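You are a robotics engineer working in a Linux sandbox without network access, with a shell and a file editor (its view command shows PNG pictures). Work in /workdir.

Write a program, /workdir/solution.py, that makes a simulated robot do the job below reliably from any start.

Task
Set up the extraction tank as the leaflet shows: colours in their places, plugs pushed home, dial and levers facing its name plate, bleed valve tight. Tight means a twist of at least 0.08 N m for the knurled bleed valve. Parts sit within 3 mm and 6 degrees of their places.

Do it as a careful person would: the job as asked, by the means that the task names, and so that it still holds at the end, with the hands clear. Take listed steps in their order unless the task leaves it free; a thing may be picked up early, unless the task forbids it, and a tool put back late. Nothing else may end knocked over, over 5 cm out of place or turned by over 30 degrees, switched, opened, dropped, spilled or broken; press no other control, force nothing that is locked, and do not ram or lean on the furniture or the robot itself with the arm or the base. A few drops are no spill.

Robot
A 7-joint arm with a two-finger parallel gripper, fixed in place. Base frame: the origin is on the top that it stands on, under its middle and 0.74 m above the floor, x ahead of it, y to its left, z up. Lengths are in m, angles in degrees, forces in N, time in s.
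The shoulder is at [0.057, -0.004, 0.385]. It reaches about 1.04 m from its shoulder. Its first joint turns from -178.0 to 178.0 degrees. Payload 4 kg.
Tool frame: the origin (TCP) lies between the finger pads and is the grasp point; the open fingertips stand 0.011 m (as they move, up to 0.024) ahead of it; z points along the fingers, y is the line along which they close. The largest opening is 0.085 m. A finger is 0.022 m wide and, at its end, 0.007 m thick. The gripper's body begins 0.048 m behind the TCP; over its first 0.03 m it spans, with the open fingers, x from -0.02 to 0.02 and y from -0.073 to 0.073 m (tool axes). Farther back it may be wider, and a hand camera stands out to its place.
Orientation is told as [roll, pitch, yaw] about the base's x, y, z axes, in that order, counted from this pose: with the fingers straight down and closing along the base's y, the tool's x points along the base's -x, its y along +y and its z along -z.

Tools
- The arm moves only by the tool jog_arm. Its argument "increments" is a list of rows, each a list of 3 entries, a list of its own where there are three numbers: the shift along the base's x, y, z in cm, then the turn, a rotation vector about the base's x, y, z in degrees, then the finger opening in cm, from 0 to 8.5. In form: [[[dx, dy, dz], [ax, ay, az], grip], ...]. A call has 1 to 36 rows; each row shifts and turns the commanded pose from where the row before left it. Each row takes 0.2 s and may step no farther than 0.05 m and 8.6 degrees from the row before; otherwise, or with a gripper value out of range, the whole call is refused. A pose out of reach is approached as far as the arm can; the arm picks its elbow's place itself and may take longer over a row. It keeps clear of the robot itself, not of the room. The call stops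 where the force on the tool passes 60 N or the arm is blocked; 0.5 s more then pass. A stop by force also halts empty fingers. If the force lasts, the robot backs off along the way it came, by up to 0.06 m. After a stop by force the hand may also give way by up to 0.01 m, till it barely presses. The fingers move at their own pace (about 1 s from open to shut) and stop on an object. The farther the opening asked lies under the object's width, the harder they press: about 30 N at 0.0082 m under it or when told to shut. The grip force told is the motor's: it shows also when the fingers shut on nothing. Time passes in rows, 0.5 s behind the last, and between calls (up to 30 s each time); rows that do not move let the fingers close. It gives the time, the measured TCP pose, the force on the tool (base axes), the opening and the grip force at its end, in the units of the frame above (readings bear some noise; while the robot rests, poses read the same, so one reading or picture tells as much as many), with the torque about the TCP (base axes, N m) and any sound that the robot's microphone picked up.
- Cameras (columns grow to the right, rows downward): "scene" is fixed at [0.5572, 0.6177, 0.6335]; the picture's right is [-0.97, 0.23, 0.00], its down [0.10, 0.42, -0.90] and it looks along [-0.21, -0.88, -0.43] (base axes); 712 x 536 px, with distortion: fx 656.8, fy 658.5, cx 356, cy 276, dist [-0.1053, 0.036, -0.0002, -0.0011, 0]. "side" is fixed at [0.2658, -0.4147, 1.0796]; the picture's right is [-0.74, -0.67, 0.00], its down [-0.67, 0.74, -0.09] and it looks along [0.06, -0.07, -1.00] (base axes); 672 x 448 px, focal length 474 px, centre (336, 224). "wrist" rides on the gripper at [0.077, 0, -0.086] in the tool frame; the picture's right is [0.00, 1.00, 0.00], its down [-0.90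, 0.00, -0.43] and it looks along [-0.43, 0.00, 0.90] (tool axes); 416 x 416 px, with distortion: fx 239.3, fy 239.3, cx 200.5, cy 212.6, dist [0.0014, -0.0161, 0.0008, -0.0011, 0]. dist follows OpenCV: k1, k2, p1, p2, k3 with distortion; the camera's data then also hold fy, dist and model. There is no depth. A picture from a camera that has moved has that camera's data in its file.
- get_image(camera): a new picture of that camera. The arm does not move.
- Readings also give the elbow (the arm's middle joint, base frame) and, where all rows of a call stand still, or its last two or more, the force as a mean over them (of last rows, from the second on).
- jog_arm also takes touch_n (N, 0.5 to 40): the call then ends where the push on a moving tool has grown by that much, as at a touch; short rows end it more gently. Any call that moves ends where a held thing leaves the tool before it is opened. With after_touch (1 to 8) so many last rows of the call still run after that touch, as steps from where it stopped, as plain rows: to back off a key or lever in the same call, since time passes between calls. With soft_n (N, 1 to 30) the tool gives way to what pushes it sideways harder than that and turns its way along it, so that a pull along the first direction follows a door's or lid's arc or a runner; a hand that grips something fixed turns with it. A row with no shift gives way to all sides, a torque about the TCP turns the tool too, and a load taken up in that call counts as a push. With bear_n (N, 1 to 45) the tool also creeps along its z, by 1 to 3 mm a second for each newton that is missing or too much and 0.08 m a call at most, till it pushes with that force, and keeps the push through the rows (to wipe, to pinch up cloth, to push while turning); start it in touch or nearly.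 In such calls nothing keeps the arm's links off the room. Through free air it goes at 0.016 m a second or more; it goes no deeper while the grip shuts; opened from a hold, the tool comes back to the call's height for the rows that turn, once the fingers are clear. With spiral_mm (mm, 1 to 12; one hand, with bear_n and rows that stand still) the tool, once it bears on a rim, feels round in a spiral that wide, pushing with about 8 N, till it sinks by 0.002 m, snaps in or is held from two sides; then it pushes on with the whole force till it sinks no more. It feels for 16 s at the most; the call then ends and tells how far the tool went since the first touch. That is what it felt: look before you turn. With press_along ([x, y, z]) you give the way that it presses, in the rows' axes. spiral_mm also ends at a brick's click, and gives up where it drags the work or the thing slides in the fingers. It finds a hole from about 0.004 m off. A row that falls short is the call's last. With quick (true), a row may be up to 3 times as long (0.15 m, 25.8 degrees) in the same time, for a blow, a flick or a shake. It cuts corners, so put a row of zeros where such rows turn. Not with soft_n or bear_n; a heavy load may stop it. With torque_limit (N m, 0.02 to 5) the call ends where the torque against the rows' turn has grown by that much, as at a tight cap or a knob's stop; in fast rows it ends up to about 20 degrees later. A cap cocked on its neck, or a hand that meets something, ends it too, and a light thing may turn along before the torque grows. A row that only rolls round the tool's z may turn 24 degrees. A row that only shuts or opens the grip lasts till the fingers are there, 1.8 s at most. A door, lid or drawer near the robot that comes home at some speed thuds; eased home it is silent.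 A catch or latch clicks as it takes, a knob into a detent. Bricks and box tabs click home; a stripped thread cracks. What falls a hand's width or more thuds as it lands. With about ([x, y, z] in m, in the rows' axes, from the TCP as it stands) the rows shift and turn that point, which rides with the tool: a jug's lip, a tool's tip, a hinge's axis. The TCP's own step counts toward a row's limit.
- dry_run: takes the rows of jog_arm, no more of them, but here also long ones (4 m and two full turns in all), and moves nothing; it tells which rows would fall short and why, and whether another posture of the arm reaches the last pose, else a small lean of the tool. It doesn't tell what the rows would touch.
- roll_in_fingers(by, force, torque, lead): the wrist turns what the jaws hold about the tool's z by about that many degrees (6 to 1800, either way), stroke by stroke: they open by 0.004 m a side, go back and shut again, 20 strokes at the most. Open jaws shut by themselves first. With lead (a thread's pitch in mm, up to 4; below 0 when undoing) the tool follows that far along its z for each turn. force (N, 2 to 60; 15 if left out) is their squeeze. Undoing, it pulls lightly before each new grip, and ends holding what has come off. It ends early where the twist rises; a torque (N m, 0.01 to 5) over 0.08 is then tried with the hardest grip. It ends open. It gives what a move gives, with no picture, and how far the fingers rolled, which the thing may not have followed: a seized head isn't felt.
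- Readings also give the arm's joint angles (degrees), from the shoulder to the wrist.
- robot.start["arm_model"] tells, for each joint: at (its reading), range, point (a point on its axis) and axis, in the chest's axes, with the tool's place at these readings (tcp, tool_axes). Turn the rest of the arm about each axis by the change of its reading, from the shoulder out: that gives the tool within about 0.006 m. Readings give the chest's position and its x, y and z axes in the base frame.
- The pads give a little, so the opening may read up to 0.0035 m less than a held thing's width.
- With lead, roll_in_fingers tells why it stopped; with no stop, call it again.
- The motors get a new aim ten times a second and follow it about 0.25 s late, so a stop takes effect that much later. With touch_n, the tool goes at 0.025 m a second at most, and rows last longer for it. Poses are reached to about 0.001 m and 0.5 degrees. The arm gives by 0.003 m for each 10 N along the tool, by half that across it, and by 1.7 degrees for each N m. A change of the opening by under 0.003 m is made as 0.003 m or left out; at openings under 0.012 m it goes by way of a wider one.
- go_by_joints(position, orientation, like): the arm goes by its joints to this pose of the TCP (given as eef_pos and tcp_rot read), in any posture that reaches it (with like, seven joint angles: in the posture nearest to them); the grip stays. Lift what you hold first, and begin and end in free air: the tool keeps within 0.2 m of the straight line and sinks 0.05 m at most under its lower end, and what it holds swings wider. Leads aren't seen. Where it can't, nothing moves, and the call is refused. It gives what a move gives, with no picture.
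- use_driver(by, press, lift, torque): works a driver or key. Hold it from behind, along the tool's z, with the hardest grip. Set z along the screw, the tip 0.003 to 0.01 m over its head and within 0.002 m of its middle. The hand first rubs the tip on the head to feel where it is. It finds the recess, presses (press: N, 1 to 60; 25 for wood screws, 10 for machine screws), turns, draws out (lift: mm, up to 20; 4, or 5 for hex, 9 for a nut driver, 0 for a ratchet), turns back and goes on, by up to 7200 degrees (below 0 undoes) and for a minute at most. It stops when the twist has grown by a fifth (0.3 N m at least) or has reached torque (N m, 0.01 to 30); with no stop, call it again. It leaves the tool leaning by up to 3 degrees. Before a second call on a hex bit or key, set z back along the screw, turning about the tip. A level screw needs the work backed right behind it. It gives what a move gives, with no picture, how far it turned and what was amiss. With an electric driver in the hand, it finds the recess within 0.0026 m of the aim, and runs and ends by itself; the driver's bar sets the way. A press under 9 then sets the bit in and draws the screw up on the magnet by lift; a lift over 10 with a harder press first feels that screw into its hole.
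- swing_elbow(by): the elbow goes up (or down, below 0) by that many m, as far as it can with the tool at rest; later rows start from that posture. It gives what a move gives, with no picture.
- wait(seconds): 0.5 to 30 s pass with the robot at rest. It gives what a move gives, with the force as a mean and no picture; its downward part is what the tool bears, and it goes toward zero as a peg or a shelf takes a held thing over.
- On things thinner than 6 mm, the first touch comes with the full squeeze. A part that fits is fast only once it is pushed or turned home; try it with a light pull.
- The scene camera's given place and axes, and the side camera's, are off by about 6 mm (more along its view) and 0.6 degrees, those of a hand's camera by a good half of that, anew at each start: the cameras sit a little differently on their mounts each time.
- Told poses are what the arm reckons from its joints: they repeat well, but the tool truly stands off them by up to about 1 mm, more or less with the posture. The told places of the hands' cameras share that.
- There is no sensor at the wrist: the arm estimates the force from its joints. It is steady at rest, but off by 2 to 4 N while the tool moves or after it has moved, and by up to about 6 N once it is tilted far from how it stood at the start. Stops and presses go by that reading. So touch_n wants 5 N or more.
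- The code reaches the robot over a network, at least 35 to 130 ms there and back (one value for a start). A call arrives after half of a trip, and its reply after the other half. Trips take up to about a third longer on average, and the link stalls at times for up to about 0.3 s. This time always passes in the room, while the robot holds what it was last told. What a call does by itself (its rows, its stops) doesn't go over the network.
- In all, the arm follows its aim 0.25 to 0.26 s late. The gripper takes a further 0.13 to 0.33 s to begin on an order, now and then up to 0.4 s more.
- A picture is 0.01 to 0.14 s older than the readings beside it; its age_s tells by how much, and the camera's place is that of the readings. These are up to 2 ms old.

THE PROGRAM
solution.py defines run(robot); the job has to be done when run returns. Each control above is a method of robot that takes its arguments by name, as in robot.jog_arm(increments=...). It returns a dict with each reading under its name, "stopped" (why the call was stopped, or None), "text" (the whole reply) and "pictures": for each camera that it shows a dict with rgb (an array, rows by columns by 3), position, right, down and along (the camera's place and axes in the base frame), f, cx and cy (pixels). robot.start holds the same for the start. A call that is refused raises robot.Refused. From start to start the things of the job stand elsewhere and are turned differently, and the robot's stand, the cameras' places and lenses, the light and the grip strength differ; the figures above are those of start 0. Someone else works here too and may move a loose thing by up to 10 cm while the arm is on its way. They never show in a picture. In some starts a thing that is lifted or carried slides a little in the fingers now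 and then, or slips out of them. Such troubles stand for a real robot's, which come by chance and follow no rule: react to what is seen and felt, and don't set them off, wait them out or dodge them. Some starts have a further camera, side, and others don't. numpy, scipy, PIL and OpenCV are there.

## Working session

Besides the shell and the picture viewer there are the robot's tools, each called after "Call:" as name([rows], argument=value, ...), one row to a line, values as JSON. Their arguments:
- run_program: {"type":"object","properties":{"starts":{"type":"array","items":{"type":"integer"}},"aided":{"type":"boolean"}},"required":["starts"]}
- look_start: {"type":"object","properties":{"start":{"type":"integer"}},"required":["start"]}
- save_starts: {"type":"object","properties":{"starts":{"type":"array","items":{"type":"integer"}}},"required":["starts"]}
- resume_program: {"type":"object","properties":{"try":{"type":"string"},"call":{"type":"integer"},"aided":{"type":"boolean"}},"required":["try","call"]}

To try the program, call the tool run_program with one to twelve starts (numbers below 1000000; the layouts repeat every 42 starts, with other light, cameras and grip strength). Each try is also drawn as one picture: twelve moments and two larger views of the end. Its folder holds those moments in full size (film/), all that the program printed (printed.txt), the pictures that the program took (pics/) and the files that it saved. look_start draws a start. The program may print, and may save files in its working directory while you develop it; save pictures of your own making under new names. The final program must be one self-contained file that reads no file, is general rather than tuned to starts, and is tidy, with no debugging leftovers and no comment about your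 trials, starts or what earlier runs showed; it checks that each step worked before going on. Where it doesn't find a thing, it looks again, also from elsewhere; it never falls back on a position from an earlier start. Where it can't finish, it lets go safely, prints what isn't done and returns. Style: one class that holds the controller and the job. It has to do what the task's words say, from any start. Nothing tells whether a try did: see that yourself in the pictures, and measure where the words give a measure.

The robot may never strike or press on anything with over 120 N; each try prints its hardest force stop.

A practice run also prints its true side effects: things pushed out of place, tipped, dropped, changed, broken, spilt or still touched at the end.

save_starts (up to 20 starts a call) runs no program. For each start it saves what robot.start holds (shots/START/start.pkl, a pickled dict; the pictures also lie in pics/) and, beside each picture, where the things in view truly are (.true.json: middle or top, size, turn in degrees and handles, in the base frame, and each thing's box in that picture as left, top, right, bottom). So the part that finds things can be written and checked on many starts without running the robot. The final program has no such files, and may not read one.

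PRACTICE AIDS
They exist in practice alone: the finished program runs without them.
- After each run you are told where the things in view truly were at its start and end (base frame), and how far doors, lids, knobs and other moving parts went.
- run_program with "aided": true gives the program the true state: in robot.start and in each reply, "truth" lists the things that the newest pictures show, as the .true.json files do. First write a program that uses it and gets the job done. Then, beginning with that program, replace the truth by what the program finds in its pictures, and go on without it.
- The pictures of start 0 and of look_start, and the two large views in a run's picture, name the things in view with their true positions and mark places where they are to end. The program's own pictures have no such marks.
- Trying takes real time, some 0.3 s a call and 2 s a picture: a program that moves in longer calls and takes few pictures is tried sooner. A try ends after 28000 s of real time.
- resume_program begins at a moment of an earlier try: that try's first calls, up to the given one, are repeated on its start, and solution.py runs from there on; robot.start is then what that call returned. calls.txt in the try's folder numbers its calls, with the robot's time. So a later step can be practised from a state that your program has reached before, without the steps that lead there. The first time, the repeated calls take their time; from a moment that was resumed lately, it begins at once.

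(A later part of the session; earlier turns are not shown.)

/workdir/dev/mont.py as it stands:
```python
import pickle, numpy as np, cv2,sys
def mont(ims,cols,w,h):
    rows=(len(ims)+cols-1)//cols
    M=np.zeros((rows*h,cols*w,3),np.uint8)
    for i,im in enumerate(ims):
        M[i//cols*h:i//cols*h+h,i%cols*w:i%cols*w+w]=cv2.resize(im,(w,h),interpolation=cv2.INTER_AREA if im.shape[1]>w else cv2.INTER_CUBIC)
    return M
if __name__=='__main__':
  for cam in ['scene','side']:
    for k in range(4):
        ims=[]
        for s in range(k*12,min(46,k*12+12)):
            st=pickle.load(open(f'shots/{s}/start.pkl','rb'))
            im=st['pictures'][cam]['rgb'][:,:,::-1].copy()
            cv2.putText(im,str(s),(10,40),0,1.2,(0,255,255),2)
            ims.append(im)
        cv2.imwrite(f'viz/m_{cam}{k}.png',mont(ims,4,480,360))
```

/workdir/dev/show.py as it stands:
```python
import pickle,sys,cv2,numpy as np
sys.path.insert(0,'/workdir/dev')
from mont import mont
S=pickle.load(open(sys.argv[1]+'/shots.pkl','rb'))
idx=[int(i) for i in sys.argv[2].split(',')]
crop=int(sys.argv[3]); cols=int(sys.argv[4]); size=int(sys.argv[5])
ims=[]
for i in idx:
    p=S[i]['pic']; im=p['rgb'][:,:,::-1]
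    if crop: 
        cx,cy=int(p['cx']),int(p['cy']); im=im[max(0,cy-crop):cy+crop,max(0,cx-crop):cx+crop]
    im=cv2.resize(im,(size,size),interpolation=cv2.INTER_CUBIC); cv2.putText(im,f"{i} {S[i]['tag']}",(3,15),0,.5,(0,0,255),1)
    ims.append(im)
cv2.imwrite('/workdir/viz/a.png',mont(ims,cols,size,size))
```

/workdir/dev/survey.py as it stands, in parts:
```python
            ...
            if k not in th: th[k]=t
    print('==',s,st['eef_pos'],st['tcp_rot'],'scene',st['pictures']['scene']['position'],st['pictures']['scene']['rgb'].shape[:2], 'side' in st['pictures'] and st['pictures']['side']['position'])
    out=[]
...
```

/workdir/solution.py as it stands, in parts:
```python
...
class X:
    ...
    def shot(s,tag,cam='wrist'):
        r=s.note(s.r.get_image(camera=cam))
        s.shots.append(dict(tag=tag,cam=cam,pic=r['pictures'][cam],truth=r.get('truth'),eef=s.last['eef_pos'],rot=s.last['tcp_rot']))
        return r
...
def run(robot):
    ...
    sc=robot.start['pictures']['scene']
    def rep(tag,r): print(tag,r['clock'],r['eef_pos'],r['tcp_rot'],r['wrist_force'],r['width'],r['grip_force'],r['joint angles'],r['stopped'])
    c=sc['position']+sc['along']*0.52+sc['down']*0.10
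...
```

```bash
cd /workdir; head -n -1 runs/006_start20/printed.txt | cut -c1-200; python3 - <<'E'
import pickle,numpy as np,cv2,sys
sys.path.insert(0,'/workdir/dev')
from mont import mont
from scipy.spatial.transform import Rotation as Rot
S=pickle.load(open('runs/006_start20/shots.pkl','rb'))
R0=np.diag([-1.,1.,-1.])
def proj(p,X):
    R=np.array([p['right'],p['down'],p['along']]); Y=(X-p['position'])@R.T
    K=np.array([[p['f'],0,p['cx']],[0,p.get('fy',p['f']),p['cy']],[0,0,1]])
    return cv2.projectPoints(Y.reshape(-1,3),np.zeros(3),np.zeros(3),K,np.array(p.get('dist',[0]*5),float))[0].reshape(X.shape[:-1]+(2,))
def rect(s,ax,rng):
    R=Rot.from_euler('xyz',s['rot'],degrees=True).as_matrix()@R0
    a=np.arange(-rng,rng,0.0005); z=np.arange(-0.26,0.04,0.0005)
    X=np.array(s['eef'])+a[None,:,None]*R[:,ax]+z[:,None,None]*R[:,2]
    uv=proj(s['pic'],X).astype(np.float32)
    im=cv2.remap(s['pic']['rgb'][:,:,::-1],uv[...,0],uv[...,1],cv2.INTER_CUBIC)
    im=(255*(im/255.)**0.6).astype(np.uint8)
    for v in np.arange(-0.2,0.2,0.02):
        x=int((v+rng)/0.0005+.5); cv2.line(im,(x,0),(x,600),(0,255,255) if abs(v)<1e-6 else (0,120,0),1)
    for v in np.arange(-0.26,0.04,0.02):
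        y=int((v+.26)/0.0005+.5); cv2.line(im,(0,y),(1000,y),(0,255,255) if abs(v)<1e-6 else (0,120,0),1); cv2.putText(im,f'{v*1000:.0f}',(0,y),0,.4,(0,0,255))
    return im[:600]
T={s['tag']:s for s in S}
cv2.imwrite('viz/a.png',np.hstack([rect(T['side'],0,0.14),rect(T['front8.5'],1,0.1),rect(T['front3.0'],1,0.1),rect(T['front1.8'],1,0.1)]))
E
```

```text
[ 0.301568 -0.145384  0.1     ]
a 5.3 [0.3012, -0.1453, 0.0996] [0.1, 0.0, -25.4] [-0.9, -0.7, 2.2] 0.0853 0.0 [-28.4, 36.7, 4.1, 137.8, -24.7, 6.2, -149.1] None
zero 6.2 [0.3015, -0.1456, 0.0999] [0.1, -0.1, -25.4] [-1.0, -0.7, 2.3] 0.0853 0.0 [-28.5, 36.6, 4.0, 137.9, -24.7, 6.1, -149.1] None
zero 7.0 [0.3015, -0.1456, 0.0998] [0.1, -0.1, -25.4] [-0.9, -0.7, 2.2] 0.0853 0.1 [-28.5, 36.6, 4.0, 137.9, -24.7, 6.1, -149.1] None
small 7.8 [0.3015, -0.1456, 0.0998] [0.1, -0.1, -25.4] [-1.1, -0.7, 2.2] 0.0853 0.1 [-28.5, 36.6, 4.0, 137.9, -24.7, 6.1, -149.1] None
small 8.7 [0.3026, -0.1461, 0.0997] [0.1, -0.1, -25.4] [-0.9, -0.6, 1.7] 0.0853 0.0 [-28.4, 36.7, 4.1, 137.7, -24.7, 6.2, -149.1] None
small 9.5 [0.3025, -0.1461, 0.0997] [0.1, -0.1, -25.4] [-1.0, -0.5, 1.6] 0.0853 0.1 [-28.4, 36.7, 4.1, 137.7, -24.7, 6.2, -149.1] None
small 10.3 [0.3025, -0.1461, 0.0997] [0.1, -0.1, -25.4] [-0.9, -0.6, 1.6] 0.0853 0.1 [-28.4, 36.7, 4.1, 137.7, -24.7, 6.2, -149.1] None
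small 11.1 [0.3038, -0.1459, 0.0999] [0.1, -0.1, -25.4] [-1.3, -0.1, 1.4] 0.0853 0.1 [-28.1, 36.7, 4.2, 137.6, -24.8, 6.4, -149.2] None
small 11.9 [0.3033, -0.1457, 0.0999] [0.2, -0.1, -24.9] [-1.3, 0.4, 1.1] 0.0853 0.1 [-28.3, 36.7, 4.1, 137.6, -24.5, 6.3, -148.9] None
small 12.8 [0.3023, -0.1451, 0.0997] [0.2, 0.0, -24.9] [-1.2, 0.5, 0.0] 0.0853 0.0 [-28.4, 36.7, 4.0, 137.8, -24.6, 6.1, -148.8] None
small 13.6 [0.3021, -0.1461, 0.0997] [0.2, -0.1, -24.4] [-1.2, 0.4, -0.5] 0.0853 0.0 [-28.7, 36.7, 3.9, 137.8, -24.3, 6.1, -148.4] None
servo 14.4 [0.3014, -0.145, 0.0996] [-0.4, -0.1, -25.5] [-1.0, -0.2, 0.8] 0.0853 0.1 [-27.3, 36.6, 4.7, 138.1, -25.1, 5.8, -149.4] None
servo 15.2 [0.3016, -0.146, 0.1002] [0.2, -0.1, -25.4] [-1.1, 1.0, 0.4] 0.0853 0.0 [-28.5, 36.5, 4.1, 137.9, -24.8, 6.2, -148.9] None
servo 16.1 [0.3021, -0.1455, 0.1001] [0.1, 0.4, -25.4] [-2.0, 1.2, 0.6] 0.0853 0.1 [-27.7, 36.6, 4.9, 137.4, -24.8, 7.2, -149.1] None
wait 17.7 [0.3021, -0.1449, 0.1001] [0.2, 0.4, -25.4] [-1.8, 1.3, 0.6] 0.0853 0.0 [-27.7, 36.6, 4.9, 137.4, -24.8, 7.2, -149.1] None
b 21.1 [0.3022, -0.1452, 0.1] [-0.1, -0.2, 65.0] [-3.1, 0.5, 1.8] 0.0853 0.0 [-33.4, 36.8, -2.7, 137.7, 14.9, 5.6, -98.6] None
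grip 21.9 [0.3021, -0.1451, 0.0999] [-0.2, -0.1, 64.7] [-3.0, 0.6, 1.7] 0.0853 0.0 [-33.4, 36.8, -2.6, 137.7, 14.8, 5.6, -98.7] None
grip 23.6 [0.3021, -0.1451, 0.0999] [-0.2, -0.1, 64.7] [-3.1, 0.5, 1.6] 0.0605 0.0 [-33.4, 36.8, -2.7, 137.7, 14.8, 5.6, -98.7] None
grip 25.5 [0.3013, -0.1451, 0.1] [-0.2, -0.1, 64.7] [-2.1, 0.6, 1.7] 0.0452 0.1 [-33.4, 36.7, -2.6, 137.9, 14.8, 5.4, -98.7] None
grip 27.0 [0.3012, -0.145, 0.1] [-0.2, -0.1, 64.7] [-2.1, 0.5, 1.7] 0.0303 0.0 [-33.4, 36.8, -2.6, 137.9, 14.8, 5.4, -98.7] None
grip 28.5 [0.3016, -0.1453, 0.1] [-0.2, -0.1, 64.7] [-1.9, 0.4, 1.5] 0.0184 0.1 [-33.4, 36.8, -2.6, 137.8, 14.8, 5.5, -98.7] None
grip 29.9 [0.3016, -0.1453, 0.1] [-0.2, -0.1, 64.7] [-1.9, 0.5, 1.3] 0.0 23.1 [-33.4, 36.8, -2.6, 137.8, 14.8, 5.5, -98.7] None
b 33.2 [0.3013, -0.1447, 0.1005] [0.0, 0.1, -25.2] [-0.8, -0.4, 0.5] 0.0 23.6 [-28.0, 36.5, 4.2, 137.9, -23.4, 6.3, -150.5] None
```

View /workdir/viz/a.png

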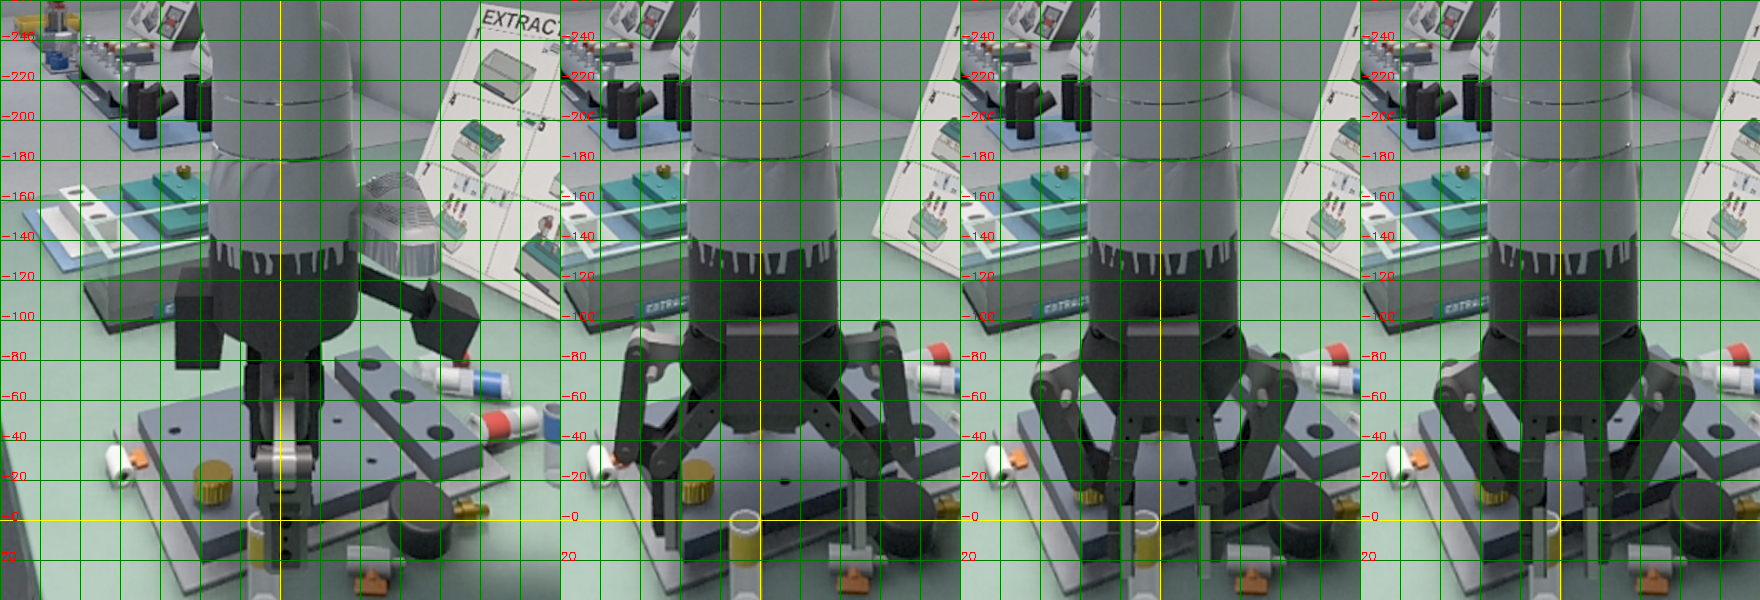

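```bash
cd /workdir; mkdir -p src; cat > src/a_geom.py <<'E'
"""Sets up the extraction tank as its leaflet shows.

Every part is found in the hand camera's pictures by fitting a model of it, is moved with a
grasp that is checked for reach and room, and is looked at again after each move.
Lengths are in metres and angles in degrees, except in the tables of shapes (millimetres).
"""
from types import SimpleNamespace

import cv2
import numpy as np
from scipy.spatial.transform import Rotation

MM = 0.001
EX, EY, EZ = np.eye(3)
DOWN = np.diag([-1.0, 1.0, -1.0])


# ---------------------------------------------------------------- frames

def unit(v):
    v = np.asarray(v, float)
    return v / np.maximum(np.linalg.norm(v, axis=-1, keepdims=True), 1e-12)


def turn(axis, degrees):
    """Rotation matrices about an axis, for one angle or many."""
    return Rotation.from_rotvec(unit(axis) * np.radians(degrees)[..., None]).as_matrix()


def rotvec(R):
    return Rotation.from_matrix(R).as_rotvec(degrees=True)


def frame(R=np.eye(3), p=(0, 0, 0)):
    R, p = np.asarray(R, float), np.asarray(p, float)
    T = np.zeros(np.broadcast_shapes(R.shape[:-2], p.shape[:-1]) + (4, 4))
    T[..., :3, :3], T[..., :3, 3], T[..., 3, 3] = R, p, 1
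    return T


def inverse(T):
    R = np.swapaxes(T[..., :3, :3], -1, -2)
    return frame(R, -(R @ T[..., :3, 3:])[..., 0])


def carry(T, points):
    """Points (n, 3) as seen from outside the frame or frames T."""
    return points @ np.swapaxes(T[..., :3, :3], -1, -2) + T[..., None, :3, 3]


def spot(T, point):
    return T[..., :3, :3] @ np.asarray(point, float) + T[..., :3, 3]


def shifted(T, by):
    return frame(T[..., :3, :3], T[..., :3, 3] + by)


def axes(z, x):
    """Rotation whose z is the given one and whose x is as near as can be to the given one."""
    z = unit(z)
    y = unit(np.cross(z, x))
    return np.stack([np.cross(y, z), y, np.broadcast_to(z, y.shape)], -1)


def between(a, b):
    """Angle between two directions."""
    return np.degrees(np.arccos(np.clip(np.sum(unit(a) * unit(b), -1), -1, 1)))


def heading(v):
    return np.degrees(np.arctan2(v[..., 1], v[..., 0]))


def wrap(angle):
    return (angle + 180) % 360 - 180


def swing(a, b):
    """Rotation vector of the shortest turn from direction a to direction b."""
    return unit(np.cross(a, b)) * between(a, b)[..., None]


def from_rotvec(v):
    return Rotation.from_rotvec(v, degrees=True).as_matrix()


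def gap(A, B):
    """Distance and angle between two frames."""
    return (np.linalg.norm(A[:3, 3] - B[:3, 3]),
            np.linalg.norm(rotvec(A[:3, :3] @ B[:3, :3].T)))


def lean_and_yaw(R):
    """A tool orientation as a lean from straight down (rotation vector) and a yaw."""
    lean = swing(-EZ, R[..., :, 2])
    upright = from_rotvec(-lean) @ R
    return lean, heading(-upright[..., :, 0])


def tool_rotation(lean, yaw):
    return from_rotvec(lean) @ turn(EZ, yaw) @ DOWN

E
cat > src/c_kin.py <<'E'

# ---------------------------------------------------------------- the arm

def measure_arm(start):
    """Shoulder position and link lengths from the robot's own model."""
    model = start["arm_model"]
    points, directions = np.array(model["point"]), np.array(model["axis"])
    along = lambda a, b, k: abs((np.asarray(a) - b) @ directions[k])
    shoulder = np.array([points[0, 0], points[0, 1], points[1, 2]])
    return SimpleNamespace(
        shoulder=np.array(start["chest position"]) + shoulder @ np.array(start["chest axes"]),
        upper=along(points[3], points[1], 2), fore=along(points[5], points[3], 4),
        hand=along(model["tcp"], points[5], 6))


def posture(arm, T, elbow_swing=0.0):
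    """Elbow-up posture for tool poses: joint places, stretch and the three wrist angles."""
    wrist = T[..., :3, 3] - arm.hand * T[..., :3, 2]
    line = wrist - arm.shoulder
    stretch = np.linalg.norm(line, axis=-1)
    d = np.clip(stretch, 0.15, arm.upper + arm.fore - 1e-4)[..., None]
    u = unit(line)
    side = unit(np.cross(EZ, u))
    a = np.radians(elbow_swing)
    up = np.cos(a) * np.cross(u, side) + np.sin(a) * side
    foot = (arm.upper ** 2 - arm.fore ** 2 + d ** 2) / (2 * d)
    elbow = arm.shoulder + u * foot + up * np.sqrt(np.maximum(arm.upper ** 2 - foot ** 2, 0))
    z, y = unit(wrist - elbow), np.cross(up, u)
    forearm = np.stack([np.cross(y, z), y, z], -1)
    W = np.swapaxes(forearm, -1, -2) @ T[..., :3, :3] @ np.diag([-1.0, -1.0, 1.0])
    q5 = -np.degrees(np.arctan2(W[..., 1, 2], W[..., 0, 2]))
    q6 = np.degrees(np.arccos(np.clip(W[..., 2, 2], -1, 1)))
    twist = -np.degrees(np.arctan2(W[..., 1, 0] - W[..., 0, 1], W[..., 0, 0] + W[..., 1, 1]))
    flip = np.abs(q5) > 90
    q5, q6 = np.where(flip, wrap(q5 + 180), q5), np.where(flip, -q6, q6)
    return SimpleNamespace(wrist=wrist, elbow=elbow, stretch=stretch, q5=q5, q6=q6,
                           twist=twist, q7=twist - q5)

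E
cat > dev/explore.py <<'E'
import pickle,time
CAM=frame(np.array([[0,1,0],[-0.9027,0,-0.4301],[-0.4301,0,0.9027]]).T,[0.077,0,-0.087])
class X:
    def __init__(s,robot):
        s.r=robot; s.grip=8.5; s.shots=[]; s.truth={}; s.arm=measure_arm(robot.start); s.cmd=None
        s.note(robot.start)
    def note(s,r):
        if 'eef_pos' in r:
            s.last=r
            s.T=frame(Rotation.from_euler('xyz',r['tcp_rot'],degrees=True).as_matrix()@DOWN,r['eef_pos'])
            if s.cmd is None or gap(s.cmd,s.T)[0]>0.0015 or gap(s.cmd,s.T)[1]>0.9: s.cmd=s.T
        if r.get('truth'):
            for t in r['truth']:
                if t['name']!='white stopcock': s.truth[t['name']]=t
            s.now=r['truth']
        return r
    def rep(s,tag):
        r=s.last; print(tag,r['clock'],r['eef_pos'],r['tcp_rot'],'F',r['wrist_force'],r['wrist_torque'],'w',r['width'],r['grip_force'],r['joint angles'],r['stopped'])
    def goto(s,T,step=0.045,turnstep=8,**kw):
        A=s.cmd
        l0,y0=lean_and_yaw(A[:3,:3]); l1,y1=lean_and_yaw(T[:3,:3])
        q=s.last['joint angles']; t0=q[4]+q[6]; t1=float(posture(s.arm,T).twist)
        az=heading(T[:3,3]-s.arm.shoulder)-heading(A[:3,3]-s.arm.shoulder)
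        dy=wrap(y1-y0); want=t1-t0+wrap(az)
        if abs(dy)>25 or abs(wrap(az))>25: dy+=360*np.round((want-dy)/360)
        n=int(max(1,np.ceil(np.linalg.norm(T[:3,3]-A[:3,3])/step),np.ceil((abs(dy)+np.linalg.norm(l1-l0))/turnstep)))
        u=np.linspace(0,1,n+1)
        R=tool_rotation(l0+u[:,None]*(l1-l0),y0+u*dy); d=(T[:3,3]-A[:3,3])/n
        rows=[[list(d*100),list(rotvec(R[i+1]@R[i].T)),s.grip] for i in range(n)]
        s.cmd=T
        for i in range(0,n,36):
            r=s.r.jog_arm(increments=rows[i:i+36],**kw)
        return s.note(r)
    def setgrip(s,g):
        s.grip=g; return s.note(s.r.jog_arm(increments=[[[0,0,0],[0,0,0],g]]))
    def shot(s,tag,cam='wrist'):
        r=s.note(s.r.get_image(camera=cam))
        s.shots.append(dict(tag=tag,cam=cam,pic=r['pictures'][cam],truth=r.get('truth'),eef=s.last['eef_pos'],rot=s.last['tcp_rot'],width=s.last['width']))
        return r
    def save(s):
        pickle.dump(s.shots,open('shots.pkl','wb'))
    def view(s,target,dist,az,tilt,spin=0):
        """camera looks at target toward azimuth az, tilt from vertical; spin: tool yaw relative to outward"""
        a=turn(EZ,az)@np.array([np.sin(np.radians(tilt)),0,-np.cos(np.radians(tilt))])
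        down=turn(EZ,az+spin)@EX
        R=axes(a,np.cross(down,a))
        return frame(R,np.array(target)-a*dist)@inverse(CAM)
    def hop(s,T,z=0.2):
        s.goto(shifted(s.cmd,[0,0,max(0,z-s.cmd[2,3])]))
        s.goto(shifted(T,[0,0,max(0,z-T[2,3])]))
        if T[2,3]<z: s.goto(T)
E
cat src/a_geom.py src/c_kin.py dev/explore.py > solution.py; cat >> solution.py <<'E'
def run(robot):
    x=X(robot)
    x.goto(shifted(x.cmd,[0,0,0.40-x.cmd[2,3]]))
    x.goto(x.view([0.55,-0.2,0],0.5,-20,0,180)); x.shot('over'); x.rep('over')
    for name in ['cartridge board','extraction tank','teal tank lid','white tube rack','leaflet']:
        t=x.truth.get(name)
        if t is None: print('no',name); continue
        c=np.array(t['centre']); az=heading(c-x.arm.shoulder)
        cands=[(0.22,az,0,180),(0.22,az,20,180),(0.2,az,40,180),(0.2,az+45,40,180),(0.2,az-45,35,180),(0.2,az+100,35,0),(0.2,az-100,35,0),(0.22,az+180,35,0),(0.18,az+20,58,180),(0.17,az-10,30,180)]
        if name=='leaflet':
            n=t['yaw']+90 if np.cos(np.radians(t['yaw']+90-az))>-0.2 else t['yaw']-90
            cands=[(0.42,-135,30,180),(0.45,-100,10,180),(0.45,-60,20,180)]
        for d,a,tilt,spin in cands:
            T=x.view(c,d,a,tilt,spin)
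            T[2,3]=max(T[2,3],0.115 if name!='leaflet' else 0.33)
            p=posture(x.arm,T)
            if p.stretch>0.727 or p.stretch<0.27 or abs(p.q6)>112 or abs(p.q7)>170: continue
            if name!='leaflet':
                L=x.truth.get('leaflet')
                if L is not None:
                    loc=carry(inverse(frame(turn(EZ,L['yaw']),L['centre'])),np.array([T[:3,3],p.wrist,(T@CAM)[:3,3]]))
                    if (np.all(np.abs(loc)<np.array(L['size'])/2+0.05,1)).any(): continue
            x.hop(T,0.16 if name!='leaflet' else 0.36); x.shot(name); x.rep(name); print('   pred',np.round([p.q5,p.q6,p.q7]),np.round(gap(x.T,T),4))
    x.save()
E
```

```text
(no output)
```

Call:
run_program(starts=[21], aided=true)

```text
start 21: the program ran to its end; ended at 120 s after 92 calls; force stops 0; side effects: none; picture: runs/007_start21/film.png
truly, at the start (base frame, m): extraction tank middle [0.564, -0.223, 0.036], turned 167.0 degrees; white tube rack middle [0.805, -0.319, 0.021], turned 133.0 degrees; teal tank lid middle [0.718, -0.401, 0.021], turned 133.0 degrees; red collection tube middle [0.346, -0.106, 0.031], turned 135.0 degrees; yellow collection tube middle [0.261, -0.111, 0.009], turned 136.0 degrees; blue collection tube middle [0.382, -0.141, 0.031], turned 135.0 degrees; vacuum gauge middle [0.551, 0.025, 0.017], turned -129.0 degrees; knurled bleed valve middle [0.438, 0.043, 0.024], turned 135.0 degrees; white stopcock middle [0.326, -0.148, 0.009], turned -95.0 degrees; red sorbent cartridge middle [0.297, 0.006, 0.012], turned 106.0 degrees; white stopcock middle [0.385, -0.071, 0.029], turned -17.0 degrees; yellow sorbent cartridge middle [0.215, -0.017, 0.01], turned 120.0 degrees; white stopcock middle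 [0.401, 0.085, 0.008], turned 102.0 degrees; blue sorbent cartridge middle [0.335, -0.184, 0.01], turned 157.0 degrees
truly, at the end (base frame, m): extraction tank middle [0.564, -0.223, 0.036], turned 167.0 degrees; white tube rack middle [0.805, -0.319, 0.021], turned 133.0 degrees; teal tank lid middle [0.718, -0.401, 0.021], turned 133.0 degrees; red collection tube middle [0.346, -0.106, 0.031], turned 135.0 degrees; yellow collection tube middle [0.261, -0.111, 0.009], turned 136.0 degrees; blue collection tube middle [0.382, -0.141, 0.031], turned 135.0 degrees; vacuum gauge middle [0.551, 0.025, 0.017], turned -129.0 degrees; knurled bleed valve middle [0.438, 0.043, 0.024], turned 135.0 degrees; white stopcock middle [0.326, -0.148, 0.009], turned -95.0 degrees; red sorbent cartridge middle [0.297, 0.006, 0.012], turned 106.0 degrees; white stopcock middle [0.385, -0.071, 0.029], turned -17.0 degrees; yellow sorbent cartridge middle [0.215, -0.017, 0.01], turned 120.0 degrees; white stopcock middle [0.401, 0.085, 0.008], turned 102.0 degrees; blue sorbent cartridge middle [0.335, -0.184, 0.01], turned 157.0 degrees; leaflet middle [0.349, -0.451, 0.133], turned 125.0 degrees
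 -4.2, -65.6, 79.7] None
   pred [  0. -61.  -0.] [0.0008 0.1507]
teal tank lid 71.6 [0.7005, -0.3271, 0.1169] [0.1, 60.5, 103.6] F [-2.5, -0.1, -1.7] [0.02, -0.32, 0.5] w 0.0853 0.0 [-35.5, 96.5, -76.5, 72.1, -33.3, -102.7, 64.8] None
   pred [  87.   55. -138.] [0.0022 0.1378]
teal tank lid 75.8 [0.6763, -0.363, 0.1155] [-0.1, 55.7, 138.5] F [-1.0, -0.9, -0.7] [0.22, -0.07, 0.24] w 0.0853 0.1 [-63.3, 94.6, -75.6, 99.2, -25.2, -73.2, 84.9] None
   pred [-22. -38.   8.] [0.0012 0.238 ]
white tube rack 79.9 [0.7764, -0.3066, 0.1294] [0.0, 25.5, 156.8] F [0.2, -0.9, 0.6] [0.17, -0.02, 0.17] w 0.0853 0.0 [-45.8, 87.0, -85.5, 56.0, -80.2, -66.9, 143.5] None
   pred [ 0. 33. -0.] [0.0009 0.0303]
white tube rack 83.2 [0.7439, -0.2926, 0.1153] [-0.2, 45.6, 156.5] F [1.1, -1.1, 1.1] [0.34, 0.11, 0.1] w 0.0853 0.0 [-58.1, 91.3, -79.8, 88.5, -45.7, -57.3, 109.2] None
   pred [  0. -15.  -0.] [0.0007 0.2567]
white tube rack 86.4 [0.7319, -0.2883, 0.1173] [0.3, 65.6, 157.1] F [-0.5, -1.7, -1.0] [0.26, -0.16, 0.33] w 0.0853 0.1 [-62.7, 98.7, -71.4, 100.4, -6.7, -60.2, 84.5] None
   pred [  0. -54.  -0.] [0.0032 0.1758]
white tube rack 91.3 [0.7766, -0.2466, 0.115] [-0.1, 60.6, 111.7] F [-1.8, -1.7, -0.8] [0.15, -0.25, 0.47] w 0.0853 0.1 [-24.9, 97.8, -78.9, 62.0, -30.7, -97.1, 70.1] None
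   pred [  83.   55. -130.] [0.001  0.1371]
white tube rack 99.6 [0.7387, -0.3239, 0.1801] [19.2, 82.7, -165.6] F [0.4, -2.4, 0.9] [0.43, 0.09, 0.41] w 0.0853 0.0 [-76.7, 103.8, -74.2, 93.0, 29.8, -25.9, 73.0] stopped in row 2: the arm was blocked (forearm on something outside); the commanded pose is now the measured one
   pred [ 37. -75.  -6.] [0.0663 2.841 ]
white tube rack 104.2 [0.7578, -0.2872, 0.1151] [0.0, 55.5, 146.8] F [-0.9, -1.3, -0.8] [0.33, -0.14, 0.48] w 0.0853 0.0 [-48.8, 83.2, -60.2, 90.9, -32.2, -59.6, 72.9] None
   pred [-25. -32.  13.] [0.0008 0.0303]
leaflet 111.6 [0.4766, -0.321, 0.3845] [0.1, 55.4, 45.1] F [-3.4, -0.5, -2.3] [-0.06, -0.21, 0.14] w 0.0853 0.1 [-21.2, 50.2, -18.0, 59.9, -123.8, -109.2, 50.3] None
   pred [  46.  103. -124.] [0.0018 0.0964]
leaflet 114.9 [0.3656, -0.3627, 0.4613] [0.1, 35.7, 80.1] F [-1.5, -0.4, -0.7] [0.22, -0.26, 0.35] w 0.0853 0.0 [-54.3, 13.8, -32.2, 93.7, -135.3, -71.4, 89.7] None
   pred [ 37.  66. -84.] [0.0013 0.242 ]
leaflet 120.0 [0.2773, -0.3258, 0.4393] [-0.4, 45.5, 119.6] F [-1.2, -1.4, -0.4] [0.45, -0.18, 0.38] w 0.0853 0.0 [-19.0, -18.1, 23.2, 131.4, -136.0, -26.8, 130.6] None
   pred [ 17.  21. -22.] [0.0018 0.304 ]
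```

```bash
cd /workdir; sed -e 's/F \[.*\] w [0-9.]* [0-9.]*//' runs/007_start21/printed.txt | paste - - | cut -c1-200 | head -24; python3 -c "
import pickle
S=pickle.load(open('runs/007_start21/shots.pkl','rb')); print([(i,s['tag'][:6]) for i,s in enumerate(S)])"
```

```text
over 7.4 [0.5186, -0.1883, 0.3883] [-0.2, 25.4, 160.0]  [0.7, 10.9, 29.1, 104.7, -12.9, 41.0, 14.7] None	cartridge board 12.6 [0.408, -0.0708, 0.1146] [0.3, -9.6, 92.5]  [-1.0, 40.5, 25.8, 121.6, -47.
   pred [-21.  25. -49.] [0.0006 0.323 ]	cartridge board 19.6 [0.4152, -0.0223, 0.1146] [0.1, -9.7, -107.6]  [7.3, 38.4, 4.6, 121.2, 15.0, 24.7, 54.8] None
   pred [21. 25. 49.] [0.001  0.2036]	cartridge board 24.4 [0.4424, -0.0504, 0.1188] [0.2, -9.7, 172.4]  [3.1, 42.6, 15.7, 108.6, -15.4, 40.7, 14.6] None
   pred [ 0. 39.  0.] [0.0005 0.2645]	extraction tank 28.2 [0.5352, -0.2097, 0.1435] [0.2, 25.3, 156.2]  [-24.9, 38.9, -1.4, 118.1, -23.1, -2.5, 23.4] None
   pred [ 0. -3. -0.] [0.0011 0.2527]	extraction tank 33.0 [0.5358, -0.1512, 0.1139] [0.1, 60.5, 111.0]  [42.1, 70.1, 38.7, 115.0, -102.1, -24.8, 8.1] None
   pred [-86. -60.   4.] [0.0012 0.2241]	extraction tank 38.3 [0.5587, -0.2458, 0.1259] [0.3, -9.6, 75.9]  [-49.5, 58.7, -35.8, 77.9, -154.3, -54.8, 88.1] None
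   pred [-12.  52. -65.] [0.0014 0.3547]	extraction tank 44.9 [0.5719, -0.2123, 0.1589] [2.5, -5.1, -157.8]  [-50.7, 86.1, -96.8, 77.6, -90.3, -102.8, 175.3] None
   pred [12. 52. 65.] [ 0.034  33.9813]	extraction tank 48.9 [0.5967, -0.2374, 0.1431] [0.3, -9.7, 156.4]  [-47.0, 85.9, -91.9, 57.5, -97.8, -101.9, 145.0] None
   pred [ 0. 71.  0.] [2.000e-04 4.698e-01]	extraction tank 55.3 [0.5075, -0.2228, 0.1509] [-4.5, 69.5, 171.1]  [-104.5, 116.5, -75.3, 135.7, -11.2, -46.5, 124.4] stopped in row 3: the arm was blocked
   pred [  57. -105.   30.] [ 0.0406 14.0187]	teal tank lid 59.8 [0.6905, -0.3854, 0.1312] [-0.1, 25.5, 148.4]  [-58.8, 83.6, -80.7, 68.3, -81.8, -64.7, 135.2] None
   pred [ 0. 26. -0.] [0.0022 0.2175]	teal tank lid 63.0 [0.6616, -0.3658, 0.1152] [0.1, 45.6, 148.9]  [-68.4, 86.8, -73.8, 97.2, -44.0, -56.9, 99.7] None
   pred [  0. -21.  -0.] [0.001  0.2369]	teal tank lid 66.6 [0.648, -0.3593, 0.115] [0.2, 65.6, 148.8]  [-72.7, 97.3, -67.5, 108.4, -4.2, -65.6, 79.7] None
   pred [  0. -61.  -0.] [0.0008 0.1507]	teal tank lid 71.6 [0.7005, -0.3271, 0.1169] [0.1, 60.5, 103.6]  [-35.5, 96.5, -76.5, 72.1, -33.3, -102.7, 64.8] None
   pred [  87.   55. -138.] [0.0022 0.1378]	teal tank lid 75.8 [0.6763, -0.363, 0.1155] [-0.1, 55.7, 138.5]  [-63.3, 94.6, -75.6, 99.2, -25.2, -73.2, 84.9] None
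   pred [-22. -38.   8.] [0.0012 0.238 ]	white tube rack 79.9 [0.7764, -0.3066, 0.1294] [0.0, 25.5, 156.8]  [-45.8, 87.0, -85.5, 56.0, -80.2, -66.9, 143.5] None
   pred [ 0. 33. -0.] [0.0009 0.0303]	white tube rack 83.2 [0.7439, -0.2926, 0.1153] [-0.2, 45.6, 156.5]  [-58.1, 91.3, -79.8, 88.5, -45.7, -57.3, 109.2] None
   pred [  0. -15.  -0.] [0.0007 0.2567]	white tube rack 86.4 [0.7319, -0.2883, 0.1173] [0.3, 65.6, 157.1]  [-62.7, 98.7, -71.4, 100.4, -6.7, -60.2, 84.5] None
   pred [  0. -54.  -0.] [0.0032 0.1758]	white tube rack 91.3 [0.7766, -0.2466, 0.115] [-0.1, 60.6, 111.7]  [-24.9, 97.8, -78.9, 62.0, -30.7, -97.1, 70.1] None
   pred [  83.   55. -130.] [0.001  0.1371]	white tube rack 99.6 [0.7387, -0.3239, 0.1801] [19.2, 82.7, -165.6]  [-76.7, 103.8, -74.2, 93.0, 29.8, -25.9, 73.0] stopped in row 2: the arm was blocked (f
   pred [ 37. -75.  -6.] [0.0663 2.841 ]	white tube rack 104.2 [0.7578, -0.2872, 0.1151] [0.0, 55.5, 146.8]  [-48.8, 83.2, -60.2, 90.9, -32.2, -59.6, 72.9] None
   pred [-25. -32.  13.] [0.0008 0.0303]	leaflet 111.6 [0.4766, -0.321, 0.3845] [0.1, 55.4, 45.1]  [-21.2, 50.2, -18.0, 59.9, -123.8, -109.2, 50.3] None
   pred [  46.  103. -124.] [0.0018 0.0964]	leaflet 114.9 [0.3656, -0.3627, 0.4613] [0.1, 35.7, 80.1]  [-54.3, 13.8, -32.2, 93.7, -135.3, -71.4, 89.7] None
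   pred [ 37.  66. -84.] [0.0013 0.242 ]	leaflet 120.0 [0.2773, -0.3258, 0.4393] [-0.4, 45.5, 119.6]  [-19.0, -18.1, 23.2, 131.4, -136.0, -26.8, 130.6] None
   pred [ 17.  21. -22.] [0.0018 0.304 ]	
[(0, 'over'), (1, 'cartri'), (2, 'cartri'), (3, 'cartri'), (4, 'extrac'), (5, 'extrac'), (6, 'extrac'), (7, 'extrac'), (8, 'extrac'), (9, 'extrac'), (10, 'teal t'), (11, 'teal t'), (12, 'teal t'), (13, 'teal t'), (14, 'teal t'), (15, 'white '), (16, 'white '), (17, 'white '), (18, 'white '), (19, 'white '), (20, 'white '), (21, 'leafle'), (22, 'leafle'), (23, 'leafle')]
```

View /workdir/runs/007_start21/film.png

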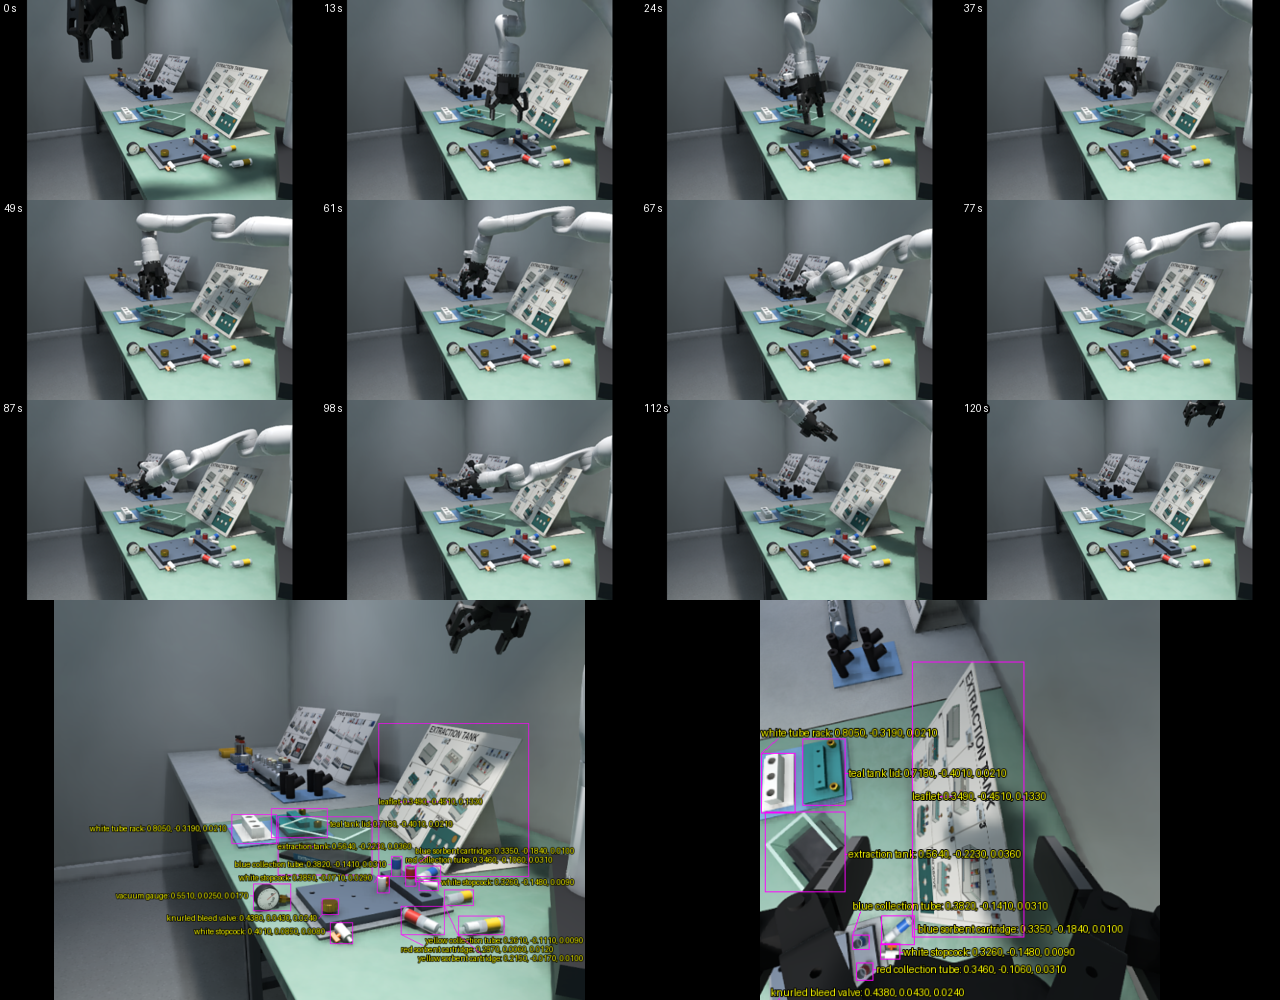

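```bash
cd /workdir; python3 dev/show.py runs/007_start21 1,3,4,5,6,8,10,12,13,15,17,18 150 4 480
```

```text
(no output)
```

View /workdir/viz/a.png

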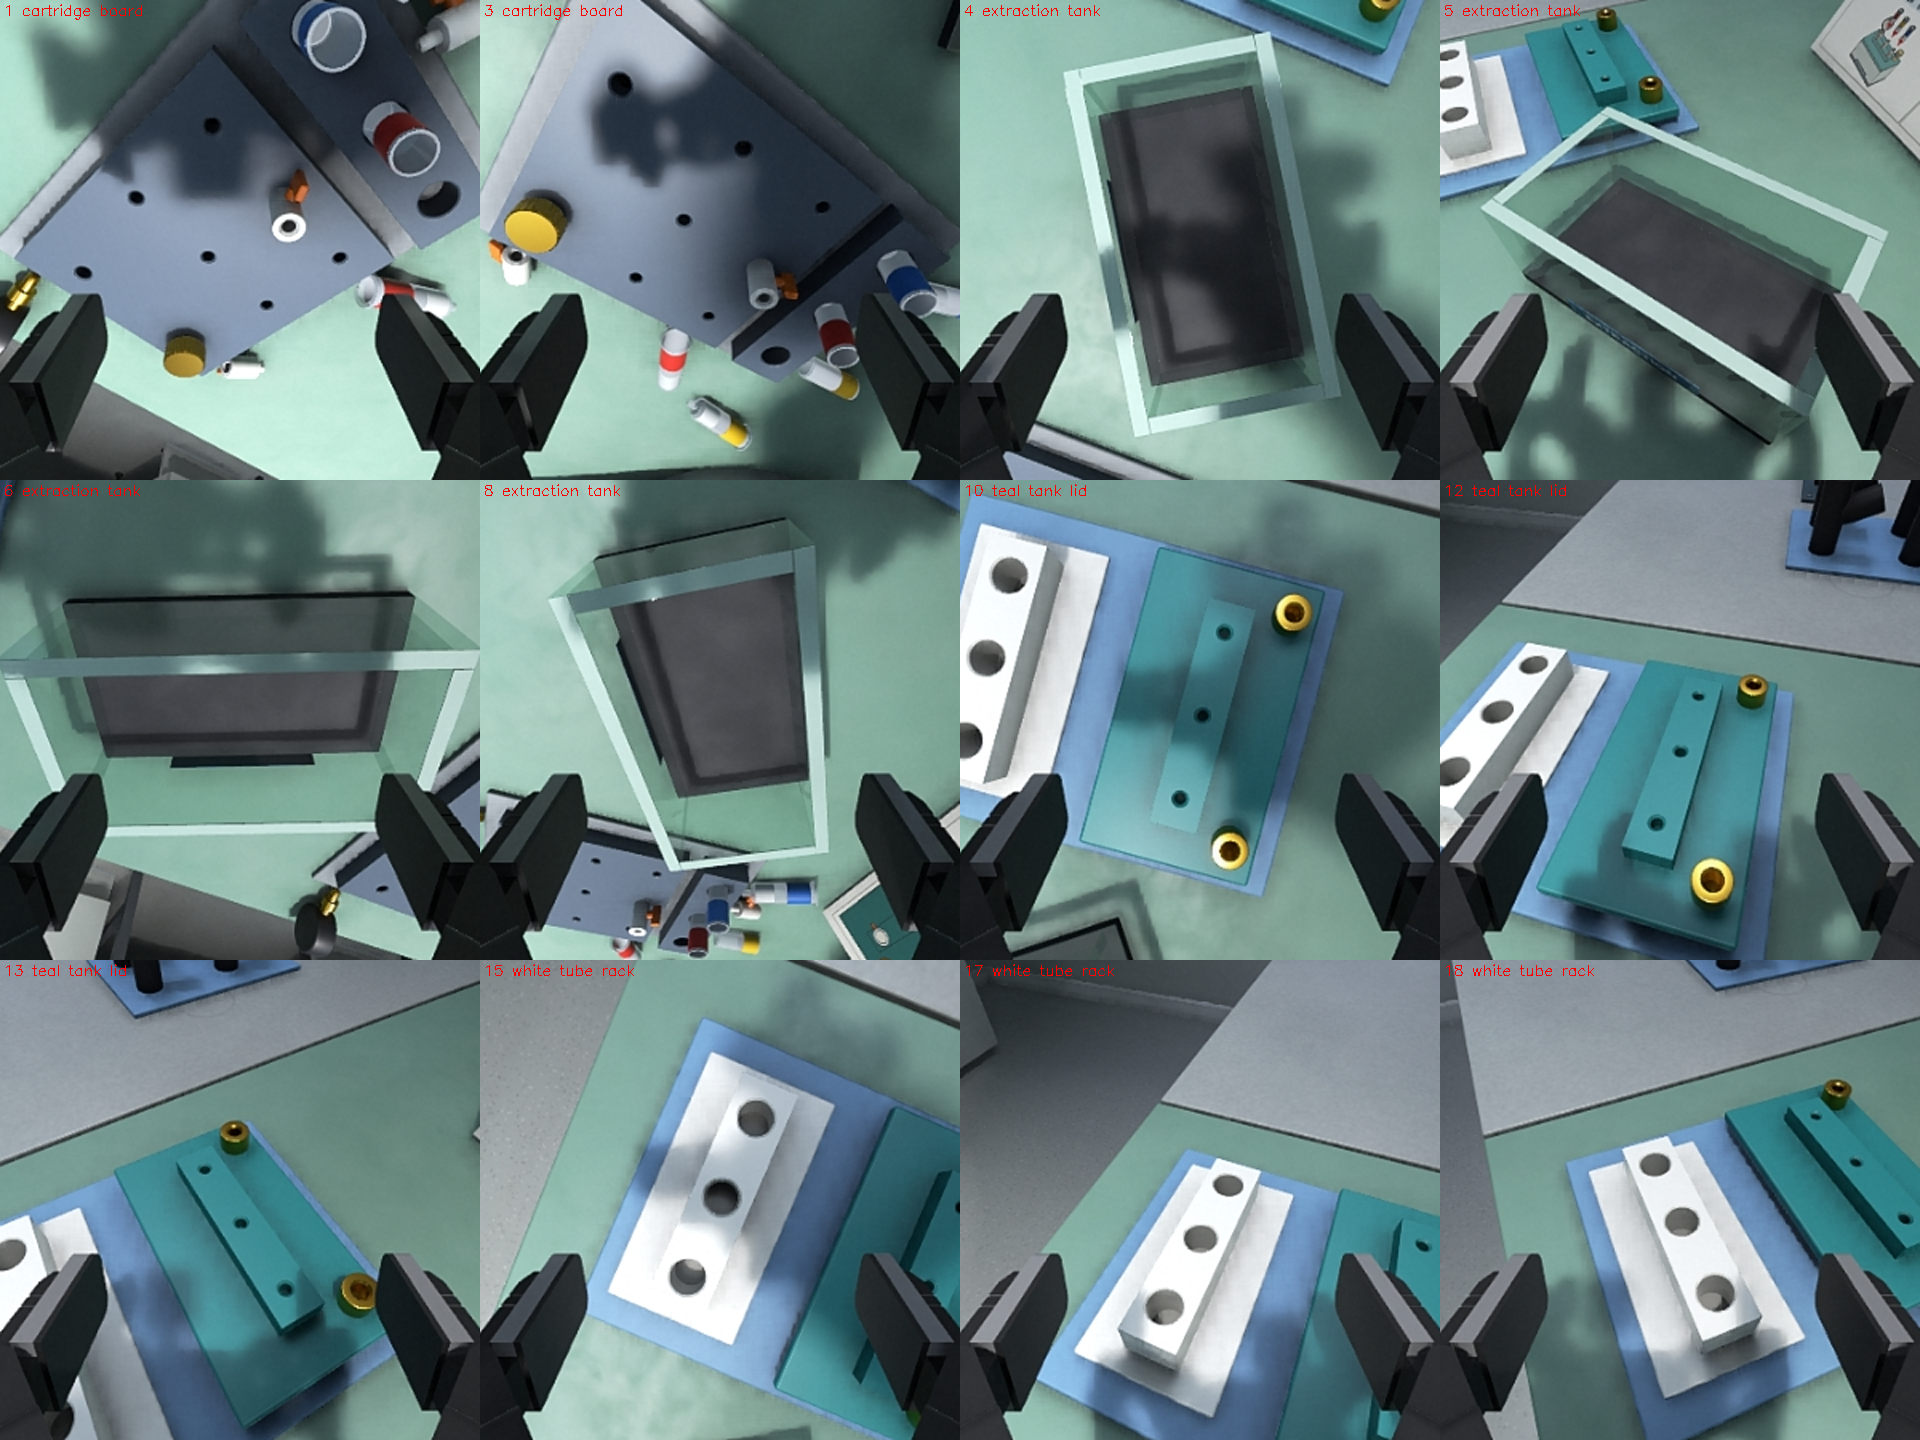

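```bash
cd /workdir; cat > src/b_cam.py <<'E'

# ---------------------------------------------------------------- pictures

def lens_of(picture):
    return SimpleNamespace(
        f=np.array([picture["f"], picture.get("fy", picture["f"])], float),
        centre=np.array([picture["cx"], picture["cy"]], float) - 0.5,
        dist=np.array(picture.get("dist", np.zeros(5)), float),
        size=np.array(picture["rgb"].shape[1::-1]))


def told_camera(picture):
    R = axes(picture["along"], picture["right"])
    return frame(R, picture["position"])


def to_pixels(lens, local):
    """Pixels of points given in the camera's frame; points out of its cone land far outside."""
    z = np.maximum(local[..., 2], 1e-4)
    x, y = local[..., 0] / z, local[..., 1] / z
    r2 = np.minimum(x * x + y * y, 2.0)
    k1, k2, p1, p2, k3 = lens.dist
    gain = 1 + r2 * (k1 + r2 * (k2 + r2 * k3))
    xy, near = x * y, r2 < 2.0
    u = x * gain + near * (2 * p1 * xy + p2 * (r2 + 2 * x * x))
    v = y * gain + near * (p1 * (r2 + 2 * y * y) + 2 * p2 * xy)
    return np.stack([u, v], -1) * lens.f + lens.centre


def project(view, points):
    return to_pixels(view.lens, (points - view.T[:3, 3]) @ view.T[:3, :3])


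def rays(view, pixels):
    K = np.diag([*view.lens.f, 1.0])
    K[:2, 2] = view.lens.centre
    flat = cv2.undistortPoints(np.asarray(pixels, float).reshape(-1, 1, 2), K, view.lens.dist)[:, 0]
    return unit(np.c_[flat, np.ones(len(flat))]) @ view.T[:3, :3].T


def sample(image, pixels):
    """Bilinear values of an image at pixels (..., 2); zero outside."""
    flat = np.clip(pixels, -9, 9999).reshape(-1, 2).astype(np.float32)
    grid = np.concatenate([flat, np.zeros((-len(flat) % 1024, 2), np.float32)]).reshape(-1, 1024, 2)
    if not len(flat):
        return np.zeros(pixels.shape[:-1] + image.shape[2:], image.dtype)
    values = cv2.remap(image, grid, None, cv2.INTER_LINEAR)
    return values.reshape((-1,) + image.shape[2:])[:len(flat)].reshape(pixels.shape[:-1] + image.shape[2:])

E
cat > dev/lib.py <<'E'
import pickle,sys,glob,os
np_=None
for f in ['a_geom','b_cam','c_kin']:
    exec(open(f'/workdir/src/{f}.py').read())
np.set_printoptions(precision=4,suppress=True,linewidth=200)
sys.path.insert(0,'/workdir/dev')
from mont import mont
def rawview(s):
    p=s['pic']; return SimpleNamespace(lens=lens_of(p),T=told_camera(p),rgb=p['rgb'])
def ortho(v,T,z,hx,hy,res=0.4):
    xs=np.arange(-hx,hx,res); ys=np.arange(hy,-hy,-res)
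    P=np.stack(np.broadcast_arrays(xs[None],ys[:,None],z),-1)*MM
    im=sample(v.rgb[:,:,::-1].copy(),project(v,carry(T,P.reshape(-1,3))).reshape(P.shape[:2]+(2,)))
    im=(255*(im/255.)**0.7).astype(np.uint8); o=im.copy()
    for x in range(-int(hx//10*10),int(hx),10): cv2.line(o,(int((x+hx)/res+.5),0),(int((x+hx)/res+.5),9999),(0,0,255) if x%50==0 else (0,255,255),1)
    for y in range(-int(hy//10*10),int(hy),10): cv2.line(o,(0,int((hy-y)/res+.5)),(9999,int((hy-y)/res+.5)),(0,0,255) if y%50==0 else (0,255,255),1)
    return cv2.addWeighted(im,.75,o,.25,0)
E
python3 - <<'E'
exec(open('dev/lib.py').read())
S=pickle.load(open('runs/007_start21/shots.pkl','rb'))
for s in S[:24:4]:
    T=frame(Rotation.from_euler('xyz',s['rot'],degrees=True).as_matrix()@DOWN,s['eef']); C=inverse(T)@told_camera(s['pic']); print(C[:3,3],C[:3,2])
P=lambda x,y,a:frame(turn(EZ,a),[x,y,0])
a=ortho(rawview(S[10]),P(.718,-.401,133),34,100,60); b=ortho(rawview(S[15]),P(.805,-.319,133),36,100,60); c=ortho(rawview(S[4]),P(.564,-.223,167),72,100,60)
S2=pickle.load(open('runs/005_start13/shots.pkl','rb'))
d=ortho(rawview(S[0]),P(.407,-.046,135),18,100,130,0.4)
e=ortho(rawview(S[3]),P(.407,-.046,135),18,100,130,0.4)
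f=ortho(rawview(S[1]),P(.407,-.046,135),24,100,130,0.4)
cv2.imwrite('viz/a.png',np.vstack([np.hstack([a,b,c]),np.hstack([d,e,f])]))
E
```

```text
[ 0.0767  0.0014 -0.0874] [-0.4288  0.0001  0.9034]
[ 0.0767  0.0014 -0.0874] [-0.4288 -0.0013  0.9034]
[ 0.0759  0.0011 -0.0873] [-0.4293 -0.0001  0.9031]
[ 0.0775  0.0009 -0.0867] [-0.4294 -0.0007  0.9031]
[ 0.077   0.001  -0.0871] [-0.4301 -0.0008  0.9028]
[ 0.0775  0.0014 -0.0869] [-0.4291 -0.      0.9033]
```

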